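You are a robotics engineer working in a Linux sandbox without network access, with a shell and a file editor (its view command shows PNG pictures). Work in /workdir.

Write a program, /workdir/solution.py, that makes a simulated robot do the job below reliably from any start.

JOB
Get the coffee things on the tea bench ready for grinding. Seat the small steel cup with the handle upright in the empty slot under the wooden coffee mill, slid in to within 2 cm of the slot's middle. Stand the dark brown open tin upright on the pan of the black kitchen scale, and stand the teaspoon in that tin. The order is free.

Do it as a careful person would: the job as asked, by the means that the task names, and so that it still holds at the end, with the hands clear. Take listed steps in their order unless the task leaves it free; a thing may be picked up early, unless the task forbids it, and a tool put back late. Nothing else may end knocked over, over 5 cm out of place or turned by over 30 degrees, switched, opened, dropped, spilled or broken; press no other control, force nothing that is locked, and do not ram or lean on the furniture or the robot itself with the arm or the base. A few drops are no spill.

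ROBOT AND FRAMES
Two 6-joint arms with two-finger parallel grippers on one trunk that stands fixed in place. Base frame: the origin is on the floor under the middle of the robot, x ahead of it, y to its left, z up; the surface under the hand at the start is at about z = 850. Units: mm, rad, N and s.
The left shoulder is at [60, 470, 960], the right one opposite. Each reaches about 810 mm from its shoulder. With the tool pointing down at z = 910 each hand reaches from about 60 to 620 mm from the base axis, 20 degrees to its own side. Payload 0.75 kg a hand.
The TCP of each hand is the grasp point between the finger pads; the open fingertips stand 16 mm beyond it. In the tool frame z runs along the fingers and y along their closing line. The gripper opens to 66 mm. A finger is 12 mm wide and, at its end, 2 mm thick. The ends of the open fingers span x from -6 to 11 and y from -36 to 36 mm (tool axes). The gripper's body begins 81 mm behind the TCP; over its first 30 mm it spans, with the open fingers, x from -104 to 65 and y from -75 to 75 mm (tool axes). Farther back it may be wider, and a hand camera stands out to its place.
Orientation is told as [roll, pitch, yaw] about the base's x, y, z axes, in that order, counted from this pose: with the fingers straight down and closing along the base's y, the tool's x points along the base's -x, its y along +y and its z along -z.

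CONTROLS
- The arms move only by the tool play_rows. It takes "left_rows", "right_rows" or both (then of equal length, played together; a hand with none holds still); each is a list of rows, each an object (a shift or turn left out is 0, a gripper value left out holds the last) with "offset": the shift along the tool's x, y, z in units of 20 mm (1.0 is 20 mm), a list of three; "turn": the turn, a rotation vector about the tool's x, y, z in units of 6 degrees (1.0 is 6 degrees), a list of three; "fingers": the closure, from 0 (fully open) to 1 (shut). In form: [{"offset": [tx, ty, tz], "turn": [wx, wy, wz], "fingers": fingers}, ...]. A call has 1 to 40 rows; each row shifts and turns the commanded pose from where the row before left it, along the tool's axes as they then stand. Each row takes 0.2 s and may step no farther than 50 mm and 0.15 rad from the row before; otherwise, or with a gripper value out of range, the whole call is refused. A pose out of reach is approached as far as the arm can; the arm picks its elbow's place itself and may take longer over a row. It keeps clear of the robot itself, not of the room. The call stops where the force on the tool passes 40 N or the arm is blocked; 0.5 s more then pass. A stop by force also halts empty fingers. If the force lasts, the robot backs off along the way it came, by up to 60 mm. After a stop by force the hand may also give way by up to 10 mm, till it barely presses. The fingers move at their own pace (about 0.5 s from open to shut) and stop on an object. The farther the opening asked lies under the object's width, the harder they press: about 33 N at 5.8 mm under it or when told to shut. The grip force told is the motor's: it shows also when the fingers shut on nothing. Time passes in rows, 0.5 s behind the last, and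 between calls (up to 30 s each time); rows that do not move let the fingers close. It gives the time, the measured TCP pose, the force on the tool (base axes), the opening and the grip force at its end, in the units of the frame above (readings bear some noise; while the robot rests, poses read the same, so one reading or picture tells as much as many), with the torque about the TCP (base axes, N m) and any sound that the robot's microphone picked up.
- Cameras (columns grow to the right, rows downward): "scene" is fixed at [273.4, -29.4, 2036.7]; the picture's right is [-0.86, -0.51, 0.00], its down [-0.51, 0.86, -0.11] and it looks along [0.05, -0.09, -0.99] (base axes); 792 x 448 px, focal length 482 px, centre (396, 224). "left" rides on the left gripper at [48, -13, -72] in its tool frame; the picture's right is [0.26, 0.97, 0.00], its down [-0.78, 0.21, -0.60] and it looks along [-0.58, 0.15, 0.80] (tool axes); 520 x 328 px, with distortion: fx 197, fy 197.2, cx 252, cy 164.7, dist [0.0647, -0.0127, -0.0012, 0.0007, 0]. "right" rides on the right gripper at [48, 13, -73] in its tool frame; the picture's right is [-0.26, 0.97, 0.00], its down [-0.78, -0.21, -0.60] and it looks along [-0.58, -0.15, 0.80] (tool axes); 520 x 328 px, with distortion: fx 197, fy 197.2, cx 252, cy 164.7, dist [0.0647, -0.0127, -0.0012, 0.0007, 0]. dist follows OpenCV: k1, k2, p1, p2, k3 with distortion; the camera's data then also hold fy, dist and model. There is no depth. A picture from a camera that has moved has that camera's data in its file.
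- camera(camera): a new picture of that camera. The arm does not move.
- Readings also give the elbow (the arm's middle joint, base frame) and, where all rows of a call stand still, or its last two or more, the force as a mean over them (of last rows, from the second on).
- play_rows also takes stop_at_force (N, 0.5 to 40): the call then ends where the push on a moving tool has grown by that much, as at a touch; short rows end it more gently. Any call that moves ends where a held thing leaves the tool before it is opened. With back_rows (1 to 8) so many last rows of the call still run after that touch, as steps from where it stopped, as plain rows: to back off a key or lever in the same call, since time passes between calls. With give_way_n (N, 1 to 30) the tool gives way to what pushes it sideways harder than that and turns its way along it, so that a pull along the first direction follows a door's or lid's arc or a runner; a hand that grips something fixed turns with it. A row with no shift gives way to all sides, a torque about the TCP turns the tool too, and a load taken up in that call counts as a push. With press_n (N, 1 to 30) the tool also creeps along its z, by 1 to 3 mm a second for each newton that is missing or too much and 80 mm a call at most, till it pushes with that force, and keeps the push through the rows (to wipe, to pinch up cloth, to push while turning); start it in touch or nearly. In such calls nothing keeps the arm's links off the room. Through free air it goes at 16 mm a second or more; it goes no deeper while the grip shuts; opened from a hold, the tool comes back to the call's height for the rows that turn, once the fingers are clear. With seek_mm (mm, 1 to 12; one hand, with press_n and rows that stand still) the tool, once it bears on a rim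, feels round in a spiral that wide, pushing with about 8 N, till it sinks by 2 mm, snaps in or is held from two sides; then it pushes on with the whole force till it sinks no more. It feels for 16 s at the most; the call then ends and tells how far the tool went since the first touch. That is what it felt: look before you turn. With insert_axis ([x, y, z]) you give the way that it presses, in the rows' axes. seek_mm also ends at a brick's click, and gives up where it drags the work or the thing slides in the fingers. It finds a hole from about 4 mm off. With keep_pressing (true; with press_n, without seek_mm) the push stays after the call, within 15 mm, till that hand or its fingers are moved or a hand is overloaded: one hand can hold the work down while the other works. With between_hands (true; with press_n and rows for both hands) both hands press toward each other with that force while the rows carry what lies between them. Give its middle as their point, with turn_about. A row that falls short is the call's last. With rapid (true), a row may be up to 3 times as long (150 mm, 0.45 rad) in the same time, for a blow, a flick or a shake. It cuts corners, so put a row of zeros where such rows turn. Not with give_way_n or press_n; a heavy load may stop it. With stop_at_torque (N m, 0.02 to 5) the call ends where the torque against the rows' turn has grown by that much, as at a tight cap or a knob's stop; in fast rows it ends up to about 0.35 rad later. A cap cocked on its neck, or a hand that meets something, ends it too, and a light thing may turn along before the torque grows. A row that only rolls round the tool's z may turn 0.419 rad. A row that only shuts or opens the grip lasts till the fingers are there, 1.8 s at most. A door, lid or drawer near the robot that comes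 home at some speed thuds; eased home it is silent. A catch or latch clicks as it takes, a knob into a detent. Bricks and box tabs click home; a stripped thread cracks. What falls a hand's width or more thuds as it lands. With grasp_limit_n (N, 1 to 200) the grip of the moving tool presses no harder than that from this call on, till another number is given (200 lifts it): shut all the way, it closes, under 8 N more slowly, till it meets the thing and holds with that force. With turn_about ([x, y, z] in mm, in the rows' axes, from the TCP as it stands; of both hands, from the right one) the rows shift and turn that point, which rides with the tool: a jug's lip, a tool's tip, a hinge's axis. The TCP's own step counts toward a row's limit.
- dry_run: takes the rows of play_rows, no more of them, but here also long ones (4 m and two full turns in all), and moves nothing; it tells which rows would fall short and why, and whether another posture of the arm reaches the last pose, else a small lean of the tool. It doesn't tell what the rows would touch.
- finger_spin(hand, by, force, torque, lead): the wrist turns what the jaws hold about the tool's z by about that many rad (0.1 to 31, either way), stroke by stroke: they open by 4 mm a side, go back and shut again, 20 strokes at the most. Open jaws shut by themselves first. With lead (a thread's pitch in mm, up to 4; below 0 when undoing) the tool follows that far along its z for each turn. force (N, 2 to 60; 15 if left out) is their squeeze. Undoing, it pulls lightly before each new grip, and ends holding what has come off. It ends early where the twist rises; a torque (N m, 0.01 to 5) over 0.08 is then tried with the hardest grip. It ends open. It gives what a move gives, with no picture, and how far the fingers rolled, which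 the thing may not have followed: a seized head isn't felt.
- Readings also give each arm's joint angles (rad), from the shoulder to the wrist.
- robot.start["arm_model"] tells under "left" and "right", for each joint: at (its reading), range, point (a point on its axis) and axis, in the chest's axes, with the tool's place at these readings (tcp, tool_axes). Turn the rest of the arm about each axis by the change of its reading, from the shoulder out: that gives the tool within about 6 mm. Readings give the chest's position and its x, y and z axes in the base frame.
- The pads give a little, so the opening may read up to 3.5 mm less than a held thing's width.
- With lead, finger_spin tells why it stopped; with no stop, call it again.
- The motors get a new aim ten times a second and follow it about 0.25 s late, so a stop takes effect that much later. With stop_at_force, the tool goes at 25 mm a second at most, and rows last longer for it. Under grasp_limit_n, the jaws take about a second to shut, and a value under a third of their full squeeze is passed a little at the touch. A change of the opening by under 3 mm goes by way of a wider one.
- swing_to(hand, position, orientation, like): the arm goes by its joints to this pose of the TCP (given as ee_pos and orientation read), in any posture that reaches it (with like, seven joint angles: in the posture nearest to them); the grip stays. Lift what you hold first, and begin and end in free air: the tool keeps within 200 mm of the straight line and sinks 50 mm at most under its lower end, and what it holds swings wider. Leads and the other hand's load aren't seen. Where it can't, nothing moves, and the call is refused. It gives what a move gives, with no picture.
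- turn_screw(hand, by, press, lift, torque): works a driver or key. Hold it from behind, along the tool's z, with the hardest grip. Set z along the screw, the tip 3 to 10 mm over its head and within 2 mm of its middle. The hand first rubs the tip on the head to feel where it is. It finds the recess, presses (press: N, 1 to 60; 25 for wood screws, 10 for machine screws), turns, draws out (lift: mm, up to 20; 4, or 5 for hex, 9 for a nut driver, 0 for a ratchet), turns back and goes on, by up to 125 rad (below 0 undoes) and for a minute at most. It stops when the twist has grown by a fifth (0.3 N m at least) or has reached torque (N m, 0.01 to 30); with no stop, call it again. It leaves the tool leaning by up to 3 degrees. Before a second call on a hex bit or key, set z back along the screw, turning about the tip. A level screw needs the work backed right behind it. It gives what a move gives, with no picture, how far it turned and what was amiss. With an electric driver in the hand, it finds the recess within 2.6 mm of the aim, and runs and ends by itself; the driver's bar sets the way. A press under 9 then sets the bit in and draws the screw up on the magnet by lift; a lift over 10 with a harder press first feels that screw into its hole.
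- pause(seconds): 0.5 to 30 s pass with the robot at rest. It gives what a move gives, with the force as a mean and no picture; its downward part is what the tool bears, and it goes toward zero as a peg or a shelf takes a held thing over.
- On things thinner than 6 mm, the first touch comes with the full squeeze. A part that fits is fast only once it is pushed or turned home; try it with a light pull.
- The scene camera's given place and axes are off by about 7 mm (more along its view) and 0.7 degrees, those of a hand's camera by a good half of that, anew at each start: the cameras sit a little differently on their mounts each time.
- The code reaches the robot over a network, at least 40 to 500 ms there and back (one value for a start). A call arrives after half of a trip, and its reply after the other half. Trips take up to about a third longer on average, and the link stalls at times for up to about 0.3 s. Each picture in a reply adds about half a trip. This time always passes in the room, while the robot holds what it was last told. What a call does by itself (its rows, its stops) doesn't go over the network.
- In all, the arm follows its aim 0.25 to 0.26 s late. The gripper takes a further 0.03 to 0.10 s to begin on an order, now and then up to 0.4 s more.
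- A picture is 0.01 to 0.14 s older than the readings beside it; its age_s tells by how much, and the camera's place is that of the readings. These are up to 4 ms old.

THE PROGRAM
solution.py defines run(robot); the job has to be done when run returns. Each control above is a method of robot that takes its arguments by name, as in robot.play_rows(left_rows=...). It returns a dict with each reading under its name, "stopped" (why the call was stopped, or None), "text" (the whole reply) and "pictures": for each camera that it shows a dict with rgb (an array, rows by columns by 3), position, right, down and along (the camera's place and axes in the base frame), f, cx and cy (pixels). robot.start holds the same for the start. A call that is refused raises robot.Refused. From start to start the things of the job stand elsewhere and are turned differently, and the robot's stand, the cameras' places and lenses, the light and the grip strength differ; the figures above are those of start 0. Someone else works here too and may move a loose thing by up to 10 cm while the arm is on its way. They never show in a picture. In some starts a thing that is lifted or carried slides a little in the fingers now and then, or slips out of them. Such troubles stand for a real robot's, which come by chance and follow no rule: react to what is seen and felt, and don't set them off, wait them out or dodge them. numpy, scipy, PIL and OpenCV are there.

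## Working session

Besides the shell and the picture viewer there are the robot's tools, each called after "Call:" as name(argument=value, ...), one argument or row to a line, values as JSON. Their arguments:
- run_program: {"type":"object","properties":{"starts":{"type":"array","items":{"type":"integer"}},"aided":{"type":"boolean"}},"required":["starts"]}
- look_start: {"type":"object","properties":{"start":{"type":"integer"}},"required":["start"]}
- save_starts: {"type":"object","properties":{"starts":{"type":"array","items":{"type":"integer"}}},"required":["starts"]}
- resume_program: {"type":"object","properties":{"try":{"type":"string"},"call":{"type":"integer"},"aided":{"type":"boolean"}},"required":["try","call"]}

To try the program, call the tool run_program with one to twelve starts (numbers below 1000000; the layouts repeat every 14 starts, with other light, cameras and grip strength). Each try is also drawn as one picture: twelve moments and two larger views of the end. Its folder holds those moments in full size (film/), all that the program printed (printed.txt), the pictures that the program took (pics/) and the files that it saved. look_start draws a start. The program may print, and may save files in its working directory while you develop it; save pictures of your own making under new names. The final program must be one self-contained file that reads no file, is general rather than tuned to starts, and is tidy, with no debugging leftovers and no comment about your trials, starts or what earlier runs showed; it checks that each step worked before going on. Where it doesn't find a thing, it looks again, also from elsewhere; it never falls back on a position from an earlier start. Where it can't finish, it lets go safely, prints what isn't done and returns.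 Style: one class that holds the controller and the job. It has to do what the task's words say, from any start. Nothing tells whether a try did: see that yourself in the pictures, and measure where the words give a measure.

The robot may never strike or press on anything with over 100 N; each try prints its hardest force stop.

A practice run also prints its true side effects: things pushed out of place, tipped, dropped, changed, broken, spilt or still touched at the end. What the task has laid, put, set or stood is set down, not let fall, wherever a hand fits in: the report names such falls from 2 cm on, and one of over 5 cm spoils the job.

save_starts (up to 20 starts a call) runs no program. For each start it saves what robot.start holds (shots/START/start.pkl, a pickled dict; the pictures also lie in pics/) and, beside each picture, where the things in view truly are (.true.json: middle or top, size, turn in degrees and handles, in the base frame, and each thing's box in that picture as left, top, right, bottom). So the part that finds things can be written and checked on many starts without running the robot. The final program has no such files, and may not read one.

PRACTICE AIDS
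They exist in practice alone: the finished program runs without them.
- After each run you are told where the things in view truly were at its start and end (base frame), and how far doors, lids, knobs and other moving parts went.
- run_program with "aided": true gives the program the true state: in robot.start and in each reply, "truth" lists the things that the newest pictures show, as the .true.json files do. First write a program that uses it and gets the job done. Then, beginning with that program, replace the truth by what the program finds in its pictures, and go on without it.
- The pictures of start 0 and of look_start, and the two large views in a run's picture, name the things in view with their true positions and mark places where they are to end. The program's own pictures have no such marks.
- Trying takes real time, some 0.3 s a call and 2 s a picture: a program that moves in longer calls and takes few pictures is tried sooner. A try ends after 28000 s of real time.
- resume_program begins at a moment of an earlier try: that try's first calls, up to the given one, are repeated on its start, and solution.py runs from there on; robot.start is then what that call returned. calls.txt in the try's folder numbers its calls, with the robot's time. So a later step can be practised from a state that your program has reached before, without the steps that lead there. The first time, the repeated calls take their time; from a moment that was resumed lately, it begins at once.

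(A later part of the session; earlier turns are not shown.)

View /tmp/m0.png

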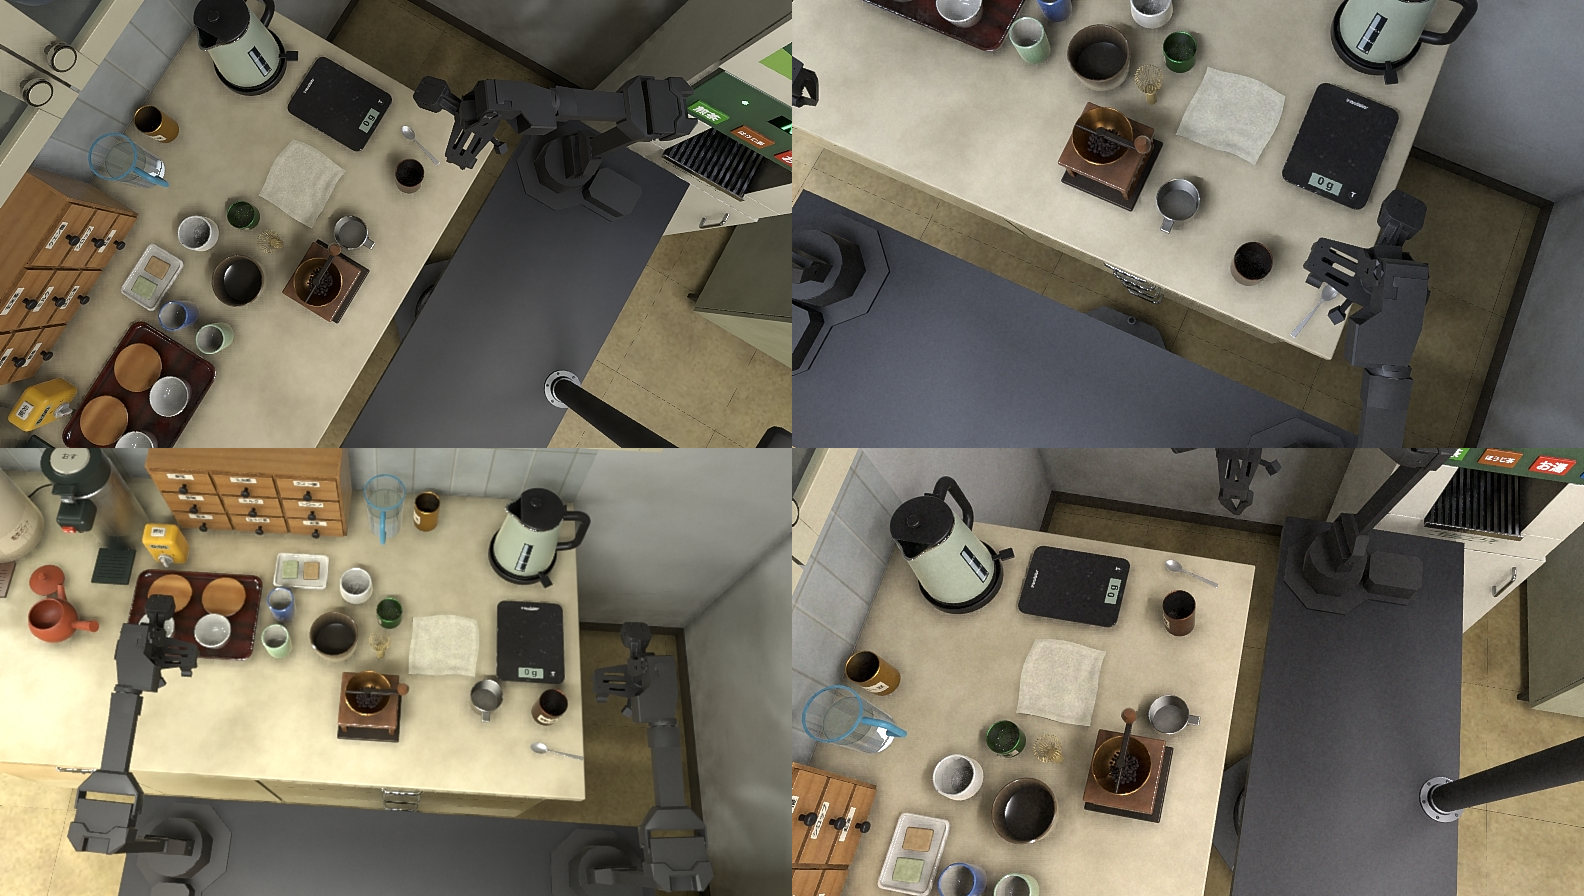

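View /tmp/m4.png

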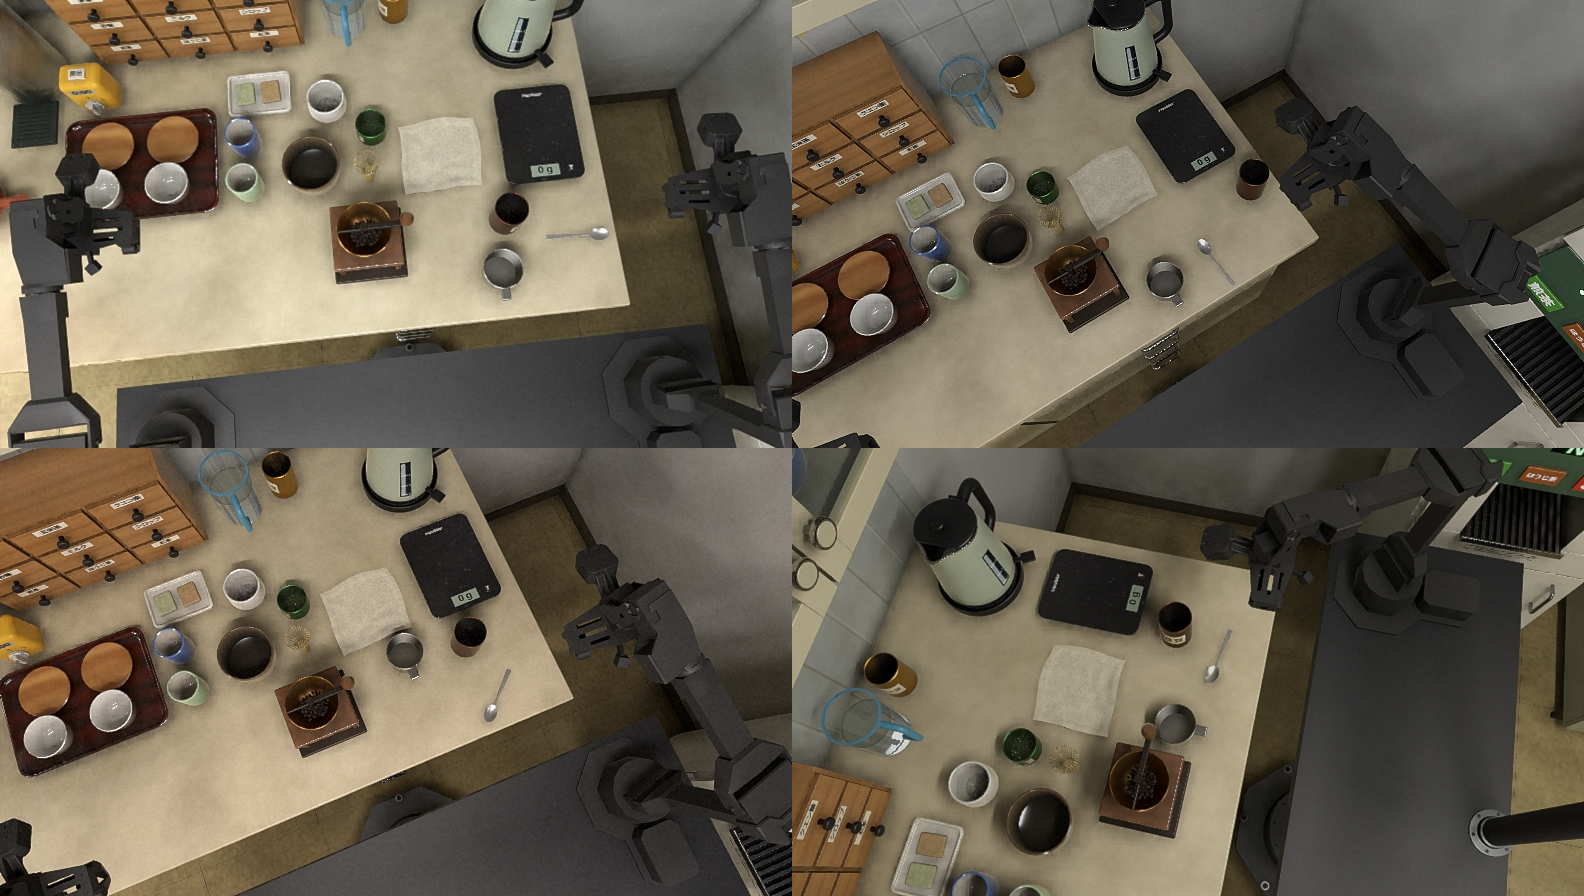

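View /tmp/m8.png

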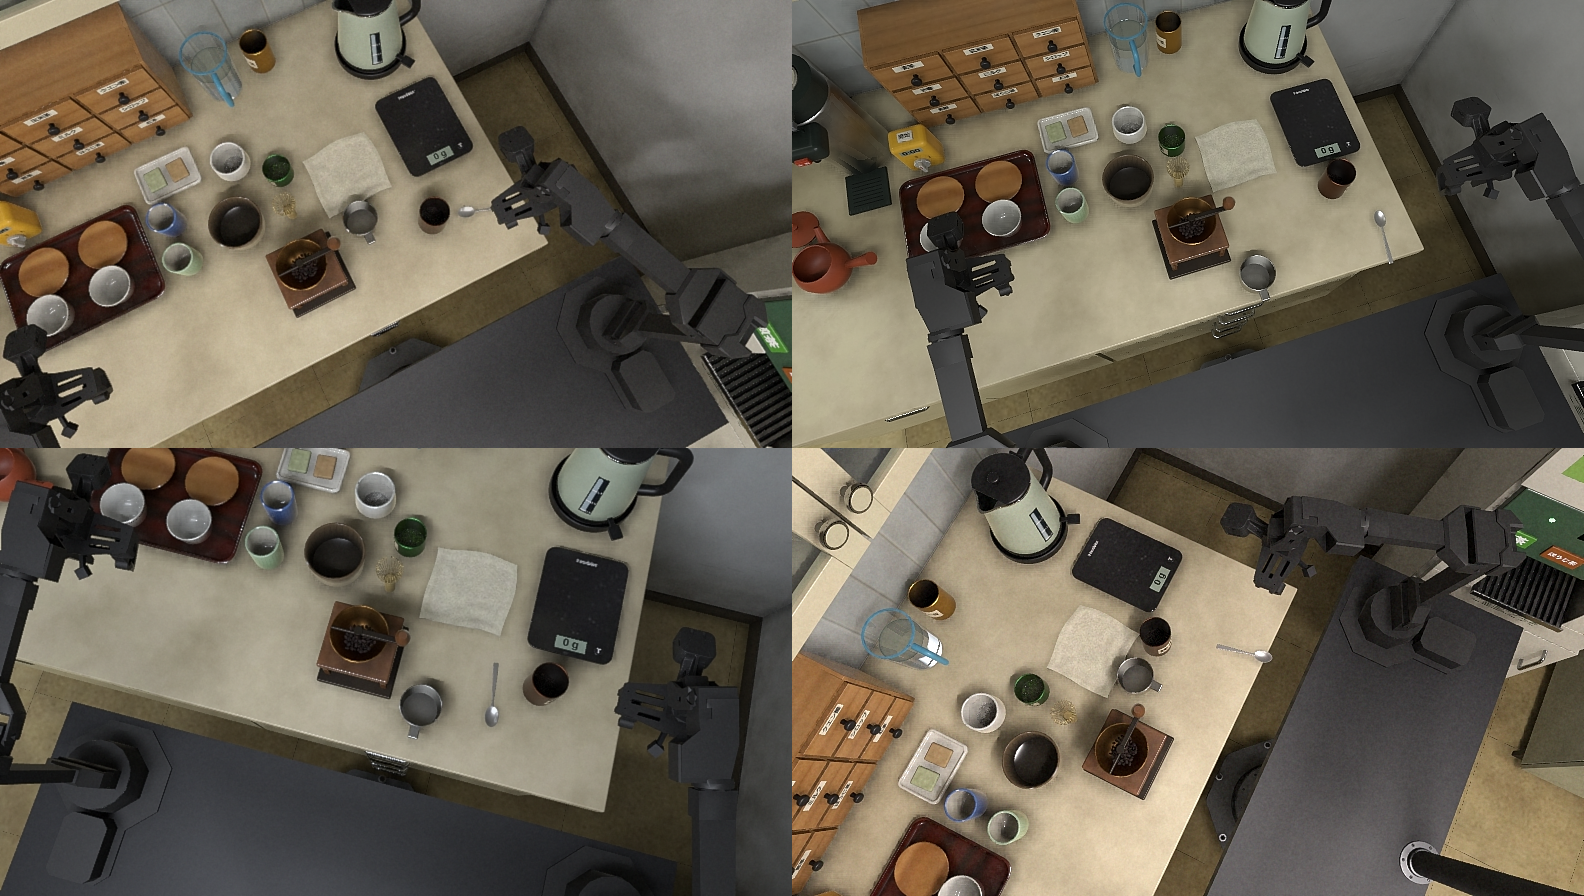

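```bash
cd /workdir; python3 -c "
from PIL import Image
im=Image.new('RGB',(1560,984))
for i in range(9):
    im.paste(Image.open(f'shots/{i}/pics/000_right.png'),((i%3)*520,(i//3)*328))
im.save('/tmp/r.png')
im=Image.new('RGB',(1500,1000))
for i,(s,c) in enumerate([(2,(370,258)),(4,(368,240)),(7,(352,338)),(9,(400,232)),(10,(365,200)),(1,(318,155))]):
    a=Image.open(f'shots/{s}/pics/000_scene.png').crop((c[0]-62,c[1]-62,c[0]+63,c[1]+63)).resize((500,500),Image.BICUBIC)
    im.paste(a,((i%3)*500,(i//3)*500))
im.save('/tmp/mill.png')
"; grep -h -o '"name": "[^"]*"' shots/*/pics/*.true.json | sort | uniq -c
```

```text
     30 "name": "coffee mill crank"
      3 "name": "coffee mill"
     42 "name": "ground coffee tin"
     42 "name": "grounds cup"
     78 "name": "guest cup"
     42 "name": "kitchen scale pan"
     42 "name": "kitchen scale tare button"
     33 "name": "kitchen scale"
     24 "name": "matcha bowl"
     24 "name": "serving tray"
     63 "name": "tea cup"
     42 "name": "teaspoon"
     48 "name": "wooden saucer"
```

View /tmp/r.png

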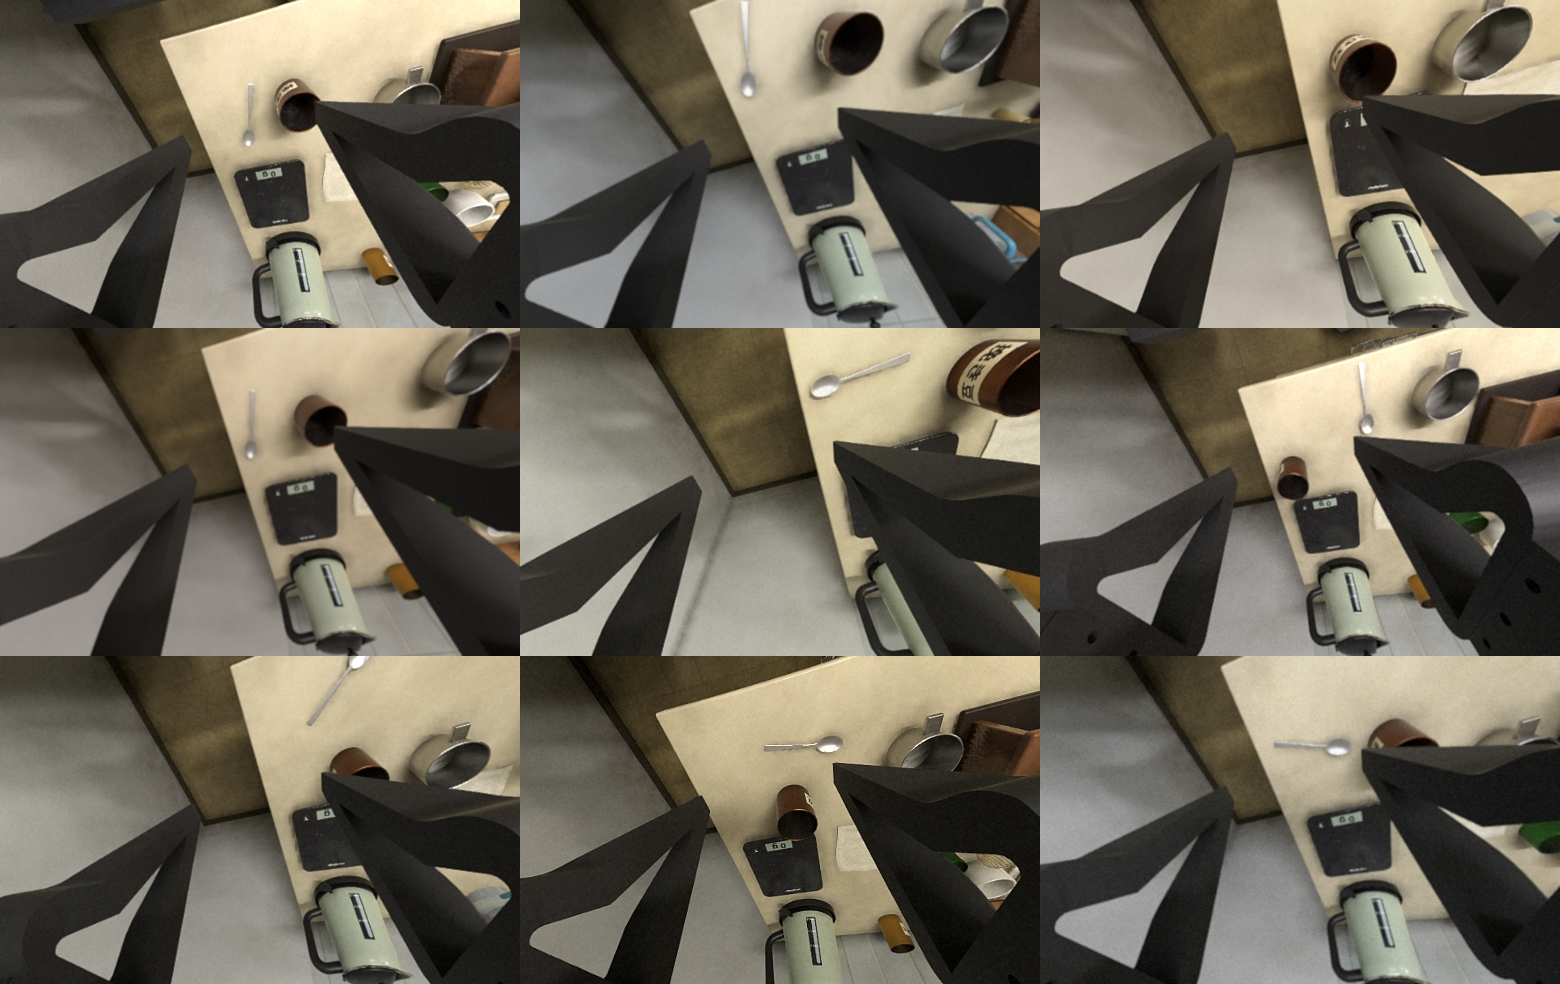

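View /tmp/mill.png

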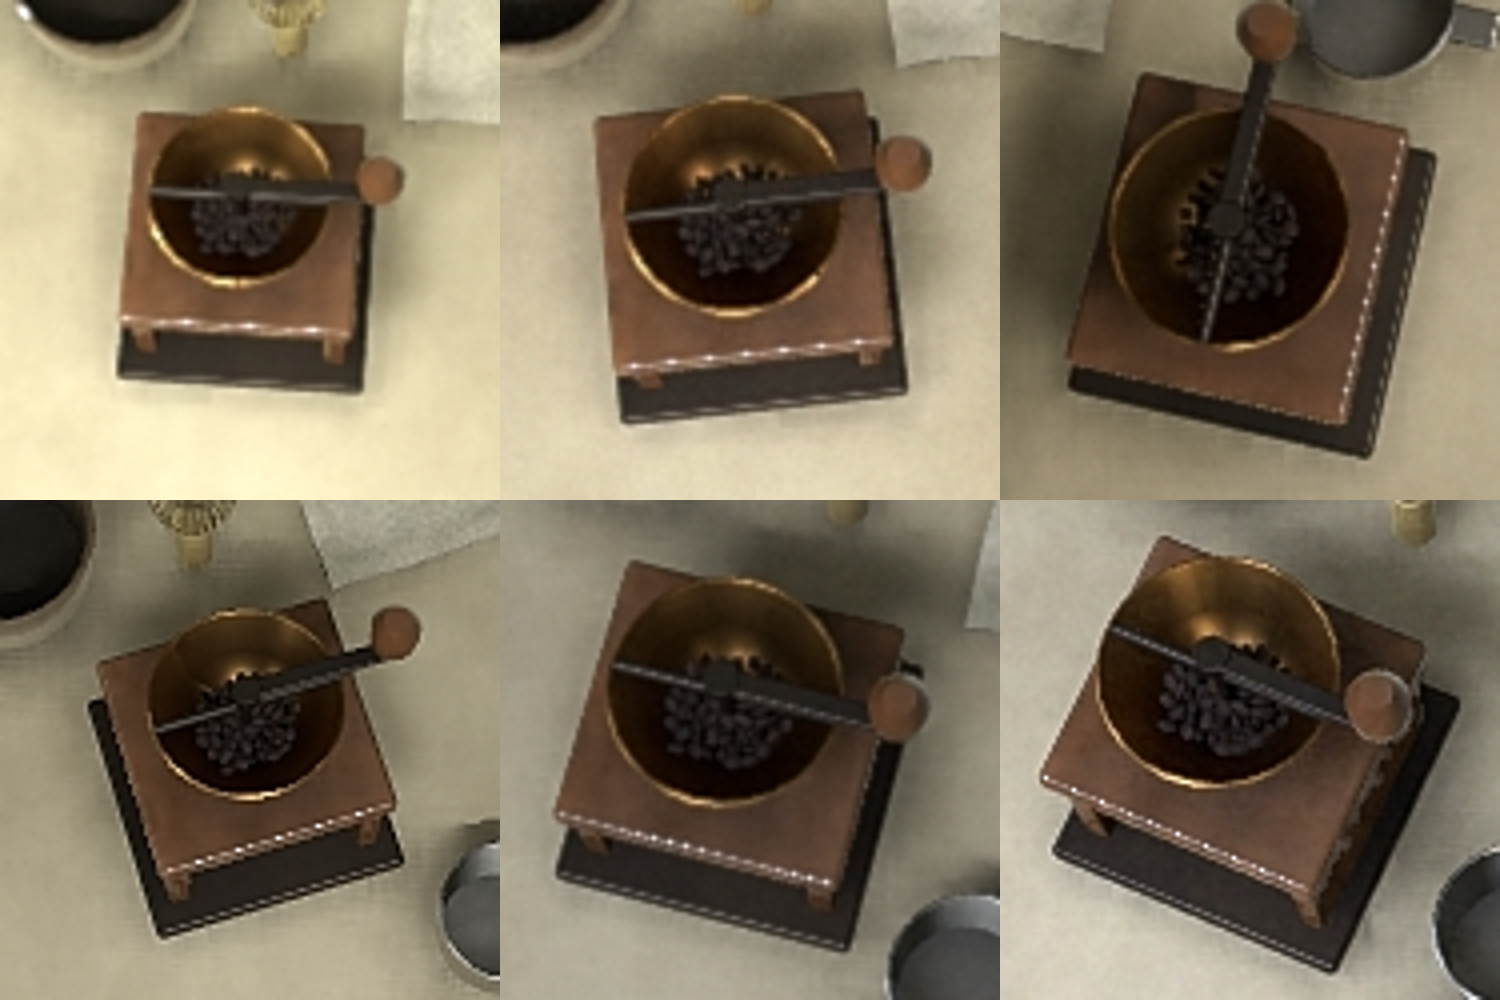

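Call:
look_start(
  start=7,
)

```text
time: 0.0
left_ee_pos: [397.0, 470.7, 1117.4]
left_orientation: [0.0, 0.009, 0.0]
left_wrist_force: [-0.8, 0.0, 0.3]
left_wrist_torque: [0.02, 0.06, 0.03]
left_gripper_width: 66.1
left_grip_force: 0.1
left_joint angles: [-0.002, -0.052, 0.0, 1.44, 0.0, 1.763, -0.003]
left_elbow: [104.1, 470.0, 1263.0]
right_ee_pos: [314.7, -275.9, 1122.5]
right_orientation: [-0.005, 0.005, 0.0]
right_wrist_force: [0.2, -0.1, -0.2]
right_wrist_torque: [0.01, 0.04, 0.06]
right_gripper_width: 66.1
right_grip_force: 0.0
right_joint angles: [0.651, -0.105, 0.0, 1.482, 0.0, 1.773, 0.649]
right_elbow: [82.0, -452.9, 1265.0]
chest position: [0.2, -0.2, 959.8]
chest axes: [[1.0, 0.0, 0.0], [0.0, 1.0, 0.0], [0.0, 0.0, 1.0]]
pictures: runs/002_start7/pics/000_scene.png, runs/002_start7/pics/000_right.png, runs/002_start7/pics/000_left.png
```

View /workdir/runs/002_start7/pics/000_scene.png

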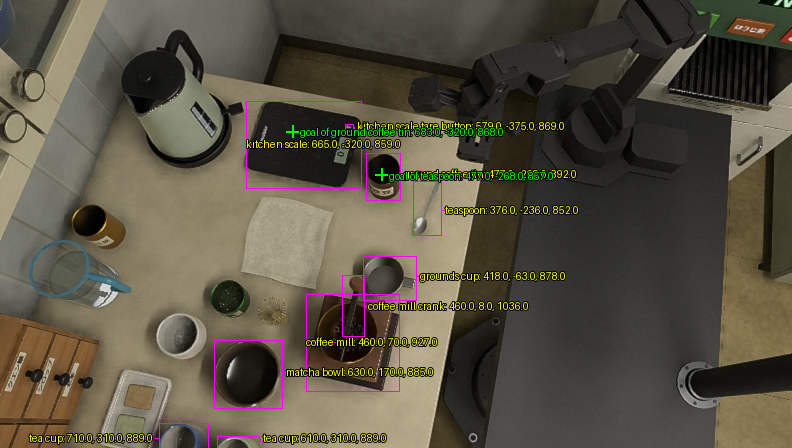

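```bash
mkdir -p /workdir/dev && cd /workdir && cat > dev/kin.py <<'E'
import numpy as np
from scipy.spatial.transform import Rotation as Rot
R0=np.diag([-1.,1,-1])
def rot(v): return Rot.from_rotvec(v).as_matrix()
def rpy(o): return Rot.from_euler('xyz',o).as_matrix()@R0
def to_rpy(R): return Rot.from_matrix(R@R0.T).as_euler('xyz')
def tool(yaw,pitch,roll=0):
    """yaw: heading, pitch: lean of the fingers toward the heading (deg), roll about tool z"""
    y,p,r=np.radians([yaw,pitch,roll])
    return rot([0,0,y])@rot([0,-p,0])@R0@rot([0,0,r])
class Arm:
    def __init__(s,model,chest=(0,0,960)):
        idx=[0,1,3,4,5,6]
        s.at=np.array(model['at'])[idx]; s.rng=np.array(model['range'])[idx]
        s.pt=np.array(model['point'])[idx]+chest; s.ax=np.array(model['axis'],float)[idx]
        s.ax/=np.linalg.norm(s.ax,axis=1)[:,None]
        s.tcp=np.array(model['tcp'])+chest
        s.R=Rot.from_matrix(np.array(model['tool_axes']).T).as_matrix()
    def fk(s,q,full=False):
        R=np.eye(3);t=np.zeros(3);P=[];A=[]
        for i in range(6):
            P.append(R@s.pt[i]+t);A.append(R@s.ax[i])
            Ri=rot(s.ax[i]*(q[i]-s.at[i]))
            t=t+R@(s.pt[i]-Ri@s.pt[i]);R=R@Ri
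        p=R@s.tcp+t
        return (p,R@s.R,np.array(P),np.array(A)) if full else (p,R@s.R)
    def ik(s,p,R,q):
        q=np.array(q,float)
        for _ in range(60):
            pp,RR,P,A=s.fk(q,True)
            e=np.r_[(p-pp)/200,Rot.from_matrix(R@RR.T).as_rotvec()]
            if np.linalg.norm(e)<1e-4: break
            J=np.vstack([np.cross(A,pp-P).T/200,A.T])
            d=np.linalg.solve(J.T@J+1e-3*np.eye(6),J.T@e)
            d*=min(1,0.4/np.abs(d).max())
            q=np.clip(q+d,s.rng[:,0],s.rng[:,1])
        return q,np.linalg.norm(e)*200
E
cat > dev/ex.py <<'E'
import numpy as np,pickle,time
from kin import *
class Ex:
    def __init__(s,robot):
        s.r=robot; s.last=robot.start; s.log=[robot.start]
        s.cmd={h:s.pose(h) for h in('left','right')}
    def pose(s,h): return np.array(s.last[h+'_ee_pos'],float),rpy(s.last[h+'_orientation'])
    def note(s,o,tag=''):
        o['tag']=tag; s.log.append(o)
        if 'right_ee_pos' in o: s.last=o
        return o
    def move(s,h,p,R=None,f=None,step=25,ang=0.12,frm='cmd',tag='',**kw):
        p0,R0_=s.cmd[h] if frm=='cmd' else s.pose(h)
        p=np.array(p,float); R=R0_ if R is None else R
        w=Rot.from_matrix(R0_.T@R).as_rotvec()
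        n=max(1,int(np.ceil(max(np.linalg.norm(p-p0)/step,np.linalg.norm(w)/ang))))
        rows=[];Rc=R0_
        for i in range(n):
            row={'offset':list(Rc.T@(p-p0)/n/20),'turn':list(w/n/np.radians(6))}
            if f is not None: row['fingers']=f
            rows.append(row);Rc=Rc@rot(w/n)
        o=s.note(s.r.play_rows(**{h+'_rows':rows},**kw),tag)
        s.cmd[h]=(p,R)
        pm,Rm=s.pose(h)
        print(tag,'t',o['time'],'err',(pm-p).round(1),np.degrees(Rot.from_matrix(Rm@R.T).as_rotvec()).round(1),'F',o[h+'_wrist_force'],'w',o[h+'_gripper_width'],o[h+'_grip_force'],'q',o[h+'_joint angles'],'stop',o['stopped'],list(o.get('pictures',{})))
        return o
    def cam(s,c,tag=''):
        o=s.r.camera(camera=c); o['tag']=tag; s.log.append(o); return o
    def save(s):
        pickle.dump(s.log,open('log.pkl','wb'))
def truth(o,name):
    for t in o['truth'] if isinstance(o['truth'],list) else o['truth']['things']:
        if t['name']==name: return t
E
cat > solution.py <<'E'
import sys,os
sys.path.insert(0,'/workdir/dev')
from ex import *
def run(robot):
    print(os.getcwd(), os.listdir('.'), dir(robot))
    print(robot.start['truth'])
    e=Ex(robot)
    o=e.move('right',[300,-200,1100],tool(0,0),tag='a')
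    print(o['text'])
    o=e.cam('right'); print(o.keys(),o['text'])
    e.move('right',[330,-100,1000],tool(20,0),tag='b'); e.cam('right')
    e.move('right',[310,-58,940],tool(0,30),tag='c'); e.cam('right');e.cam('scene')
    e.move('right',[310,-58,900],tool(0,50),tag='d'); e.cam('right')
    e.move('right',[280,0,930],tool(0,50),tag='e'); e.cam('right')
    e.move('right',[280,70,920],tool(0,50),tag='f'); e.cam('right');e.cam('scene');e.cam('left')
    e.move('right',[280,70,920],tool(0,70),f=1,tag='g'); e.cam('right');e.cam('scene')
    e.move('left',[330,300,950],tool(-90,60),tag='h'); e.cam('left');e.cam('scene')
    e.save()
E
python3 - <<'E'
import sys;sys.path.insert(0,'/workdir/dev')
from kin import *;import pickle
s=pickle.load(open('/workdir/shots/0/start.pkl','rb'))
a=Arm(s['arm_model']['right']);q=a.at
for p,R in [([330,-100,1000],tool(20,0)),([310,-58,940],tool(0,30)),([280,70,920],tool(0,50)),([280,70,920],tool(0,70)),([410,70,900],tool(0,50)),([683,-320,930],tool(13,30)),([683,-320,990],tool(13,30)),([683,-320,1080],tool(13,45))]:
    q,e=a.ik(np.array(p),R,q);print(p,q.round(2),e.round(1))
E
```

```text
[330, -100, 1000] [0.94 0.35 1.29 0.   1.5  0.59] 0.0
[310, -58, 940] [ 1.22  0.35  1.59 -0.56  1.08  1.46] 0.0
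[280, 70, 920] [ 1.45  0.79  1.05 -0.91  1.3   1.7 ] 0.0
[280, 70, 920] [ 1.51  0.86  1.12 -1.27  1.38  1.95] 0.0
[410, 70, 900] [ 1.22  0.96  0.79 -0.89  1.19  1.49] 0.0
[683, -320, 930] [ 0.24  0.73  0.98 -0.01  0.91  0.01] 0.0
[683, -320, 990] [ 0.24  0.71  0.81 -0.01  1.1   0.01] 0.0
[683, -320, 1080] [ 0.24  0.52  0.95 -0.01  0.89  0.01] 0.0
```

Call:
run_program(
  starts=[0],
  aided=true,
)

```text
start 0: the program ran to its end; ended at 20 s after 21 calls; force stops 0; side effects: none; picture: runs/003_start0/film.png
truly, at the start (base frame, mm): grounds cup middle [406.0, -58.0, 878.0], turned -90.0 degrees; ground coffee tin middle [369.0, -245.0, 892.0], turned 56.0 degrees; kitchen scale pan top [633.0, -320.0, 868.0], turned -90.0 degrees; teaspoon middle [388.0, -334.0, 852.0], turned -16.0 degrees; coffee mill crank middle [410.0, 8.0, 1036.0], turned to -0.0 degrees (shut 0.0, open 360.0); kitchen scale tare button middle [529.0, -375.0, 869.0], slid to -0.0 (shut 0.0, open 2.0); guest cup middle [575.0, 470.0, 882.0], turned -90.0 degrees; tea cup middle [560.0, 310.0, 889.0], turned -90.0 degrees; guest cup middle [575.0, 610.0, 882.0], turned -90.0 degrees; kitchen scale middle [615.0, -320.0, 859.0], turned -90.0 degrees
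truly, at the end (base frame, mm): grounds cup middle [406.0, -58.0, 878.0], turned -90.0 degrees; coffee mill cup bay top [405.0, 70.0, 862.0], turned -90.0 degrees; ground coffee tin middle [369.0, -245.0, 892.0], turned 56.0 degrees; kitchen scale pan top [633.0, -320.0, 868.0], turned -90.0 degrees; teaspoon middle [388.0, -334.0, 852.0], turned -16.0 degrees; coffee mill middle [410.0, 70.0, 927.0], turned -90.0 degrees; coffee mill crank middle [410.0, 8.0, 1036.0], turned to -0.0 degrees (shut 0.0, open 360.0); tea cup middle [560.0, 310.0, 889.0], turned -90.0 degrees; bamboo whisk middle [560.0, 55.0, 903.0], turned -90.0 degrees; matcha bowl middle [580.0, 170.0, 885.0], turned -90.0 degrees; guest cup middle [575.0, 470.0, 882.0], turned -90.0 degrees; tea cup middle [660.0, 310.0, 889.0], turned -90.0 degrees; table cloth middle [595.0, -103.0, 851.0], its own corners [[511.0, -19.0, 851.0], [515.0, -184.0, 852.0], [671.0, -185.0, 851.0], [667.0, -19.0, 853.0]], 100% lying open; matcha tin middle [665.0, 40.0, 872.0], turned -90.0 degrees; serving tray middle [635.0, 540.0, 859.0], turned -90.0 degrees; guest cup middle [575.0, 610.0, 882.0], turned -90.0 degrees
truly, parts that move: coffee mill crank turns from 0 (shut) to 360 (open) degrees: -0 at the start, -0 to -0 on the way, -0 at the end; kitchen scale tare button slides from 0 (shut) to 2 (open) mm: -0 at the start, -0 to -0 on the way, -0 at the end
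470.0, 882.0], 'size': [88.0, 84.0, 55.0], 'yaw': -90.0, 'tilt': 0, 'foot_top_z': [855.0, 910.0]}, {'name': 'tea cup', 'centre': [560.0, 310.0, 889.0], 'size': [66.0, 63.0, 78.0], 'yaw': -90.0, 'tilt': 0, 'foot_top_z': [850.0, 928.0]}, {'name': 'guest cup', 'centre': [575.0, 610.0, 882.0], 'size': [88.0, 84.0, 55.0], 'yaw': -90.0, 'tilt': 0, 'foot_top_z': [855.0, 910.0]}, {'name': 'kitchen scale', 'centre': [615.0, -320.0, 859.0], 'size': [170.0, 220.0, 18.0], 'yaw': -90.0, 'tilt': 0, 'foot_top_z': [850.0, 868.0]}]
a t 2.0 err [-0.4 -1.7  0.8] [-0.4  0.1  0. ] F [-5.0, -6.8, -3.9] w 66.1 0.0 q [0.843, 0.014, 0.0, 1.419, -0.002, 1.716, 0.841] stop None []
time: 2.0
left_ee_pos: [300.3, 470.4, 1160.9]
left_orientation: [-0.002, 0.007, -0.001]
left_wrist_force: [0.8, 0.3, 0.2]
left_wrist_torque: [0.08, 0.01, 0.06]
left_gripper_width: 66.1
left_grip_force: 0.0
left_joint angles: [-0.002, -0.333, 0.0, 1.573, 0.002, 1.909, -0.003]
left_elbow: [18.0, 470.0, 1262.9]
right_ee_pos: [299.6, -201.7, 1100.8]
right_orientation: [-0.007, 0.002, 0.0]
right_wrist_force: [-5.0, -6.8, -3.9]
right_wrist_torque: [-0.29, 0.3, 0.04]
right_gripper_width: 66.1
right_grip_force: 0.0
right_joint angles: [0.843, 0.014, 0.0, 1.419, -0.002, 1.716, 0.841]
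right_elbow: [102.1, -422.0, 1258.9]
right joints allow a turn about the tool's z of: [2.094, -3.84]
chest position: [0.1, 0.1, 959.9]
chest axes: [[1.0, 0.0, 0.0], [0.0, 1.0, 0.0], [0.0, 0.0, 1.0]]
dict_keys(['stopped', 'text', 'taken', 'truth', 'pictures', 'tag']) taken
b t 4.3 err [-1.4 -3.2 -0.4] [-0.5  0.1 -0.6] F [-10.0, -14.7, -5.0] w 66.1 0.0 q [0.939, 0.344, 0.0, 1.304, -0.002, 1.503, 0.6] stop None []
c t 6.7 err [ 2.8 -0.7  3.7] [ 0.2 -0.  -0.2] F [1.1, 3.3, 5.5] w 66.1 0.1 q [1.215, 0.346, 0.0, 1.583, -0.559, 1.084, 1.454] stop None []
d t 8.8 err [2.4 1.3 3.8] [ 0.6  0.3 -0.6] F [2.2, 2.3, 4.1] w 66.1 0.0 q [1.333, 0.436, 0.0, 1.752, -1.051, 1.023, 1.965] stop None []
e t 10.5 err [ 1.8 -4.1 -1.1] [-0.3 -0.3 -0.3] F [-1.5, -16.9, -0.2] w 66.1 0.1 q [1.426, 0.529, 0.0, 1.497, -0.963, 1.185, 1.85] stop None []
f t 12.2 err [ 3.6 -3.6 -2.8] [-0.4 -0.2 -0.4] F [-2.0, -21.9, -1.4] w 66.1 0.1 q [1.442, 0.789, 0.0, 1.066, -0.913, 1.302, 1.71] stop None []
g t 14.9 err [3.2 0.6 0. ] [ 0.3 -0.  -0.1] F [1.6, -4.4, 3.4] w 0.0 25.3 q [1.504, 0.866, 0.0, 1.121, -1.272, 1.374, 1.95] stop None []
h t 19.6 err [ 0.4  1.4 -0.1] [ 0.7 -0.1  0.4] F [-12.4, -0.2, 0.9] w 66.1 0.0 q [-0.01, -0.019, 0.0, 2.36, 1.164, 1.21, -2.271] stop None []
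```

```bash
cd /workdir; ls runs/003_start0 runs/003_start0/pics runs/003_start0/film; head -c 700 runs/003_start0/printed.txt; cat runs/003_start0/calls.txt; cat > dev/mont.py <<'E'
import sys
from PIL import Image,ImageDraw
def mont(files,out,cols=3,scale=1.0):
    ims=[Image.open(f).convert('RGB') for f in files]
    w=int(max(i.width for i in ims)*scale);h=int(max(i.height for i in ims)*scale)
    M=Image.new('RGB',(w*cols,h*((len(ims)+cols-1)//cols)))
    for k,(i,f) in enumerate(zip(ims,files)):
        i=i.resize((int(i.width*scale),int(i.height*scale)),Image.BICUBIC)
        ImageDraw.Draw(i).text((3,3),'/'.join(f.split('/')[-3::2]),fill=(255,0,0))
        M.paste(i,((k%cols)*w,(k//cols)*h))
    M.save(out)
if __name__=='__main__': mont(sys.argv[4:],sys.argv[1],int(sys.argv[2]),float(sys.argv[3]))
E
python3 dev/mont.py /tmp/a.png 2 1.5 $(ls runs/003_start0/pics/*right.png | tail -6)
```

```text
runs/003_start0:
calls.txt
film
film.png
log.pkl
pics
printed.txt
solution.py

runs/003_start0/film:
00_0s.png
01_7s.png
02_7s.png
03_7s.png
04_12s.png
05_12s.png
06_13s.png
07_13s.png
08_16s.png
09_20s.png
10_20s.png
11_20s.png

runs/003_start0/pics:
000_left.json
000_left.png
000_right.json
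000_right.png
000_scene.json
000_scene.png
002_right.json
002_right.png
004_right.json
004_right.png
007_right.json
007_right.png
008_scene.json
008_scene.png
010_right.json
010_right.png
012_right.json
012_right.png
014_right.json
014_right.png
016_scene.json
016_scene.png
017_left.json
017_left.png
019_right.json
019_right.png
020_scene.json
020_scene.png
022_left.json
022_left.png
023_scene.json
023_scene.png
/workdir/runs/003_start0 ['.link', 'solution.py', 'printed.txt', 'pics'] ['Refused', '__class__', '__delattr__', '__dict__', '__dir__', '__doc__', '__eq__', '__firstlineno__', '__format__', '__ge__', '__getattr__', '__getattribute__', '__getstate__', '__gt__', '__hash__', '__init__', '__init_subclass__', '__le__', '__lt__', '__module__', '__ne__', '__new__', '__reduce__', '__reduce_ex__', '__repr__', '__setattr__', '__sizeof__', '__static_attributes__', '__str__', '__subclasshook__', '__weakref__', '_answer', '_n', 'start']
[{'name': 'grounds cup', 'centre': [406.0, -58.0, 878.0], 'size': [80.0, 100.0, 55.0], 'yaw': -90.0, 'tilt': 0, 'foot_top_z': [850.0, 905.0], 'handles': [[366.0, -58.0, 81 2.0 s play_rows
2 2.2 s camera
3 4.3 s play_rows
4 4.7 s camera
5 6.7 s play_rows
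6 7.0 s camera
7 7.3 s camera
8 8.8 s play_rows
9 9.1 s camera
10 10.5 s play_rows
11 10.8 s camera
12 12.2 s play_rows
13 12.5 s camera
14 12.9 s camera
15 13.3 s camera
16 14.9 s play_rows
17 15.2 s camera
18 15.6 s camera
19 19.6 s play_rows
20 19.9 s camera
21 20.2 s camera
```

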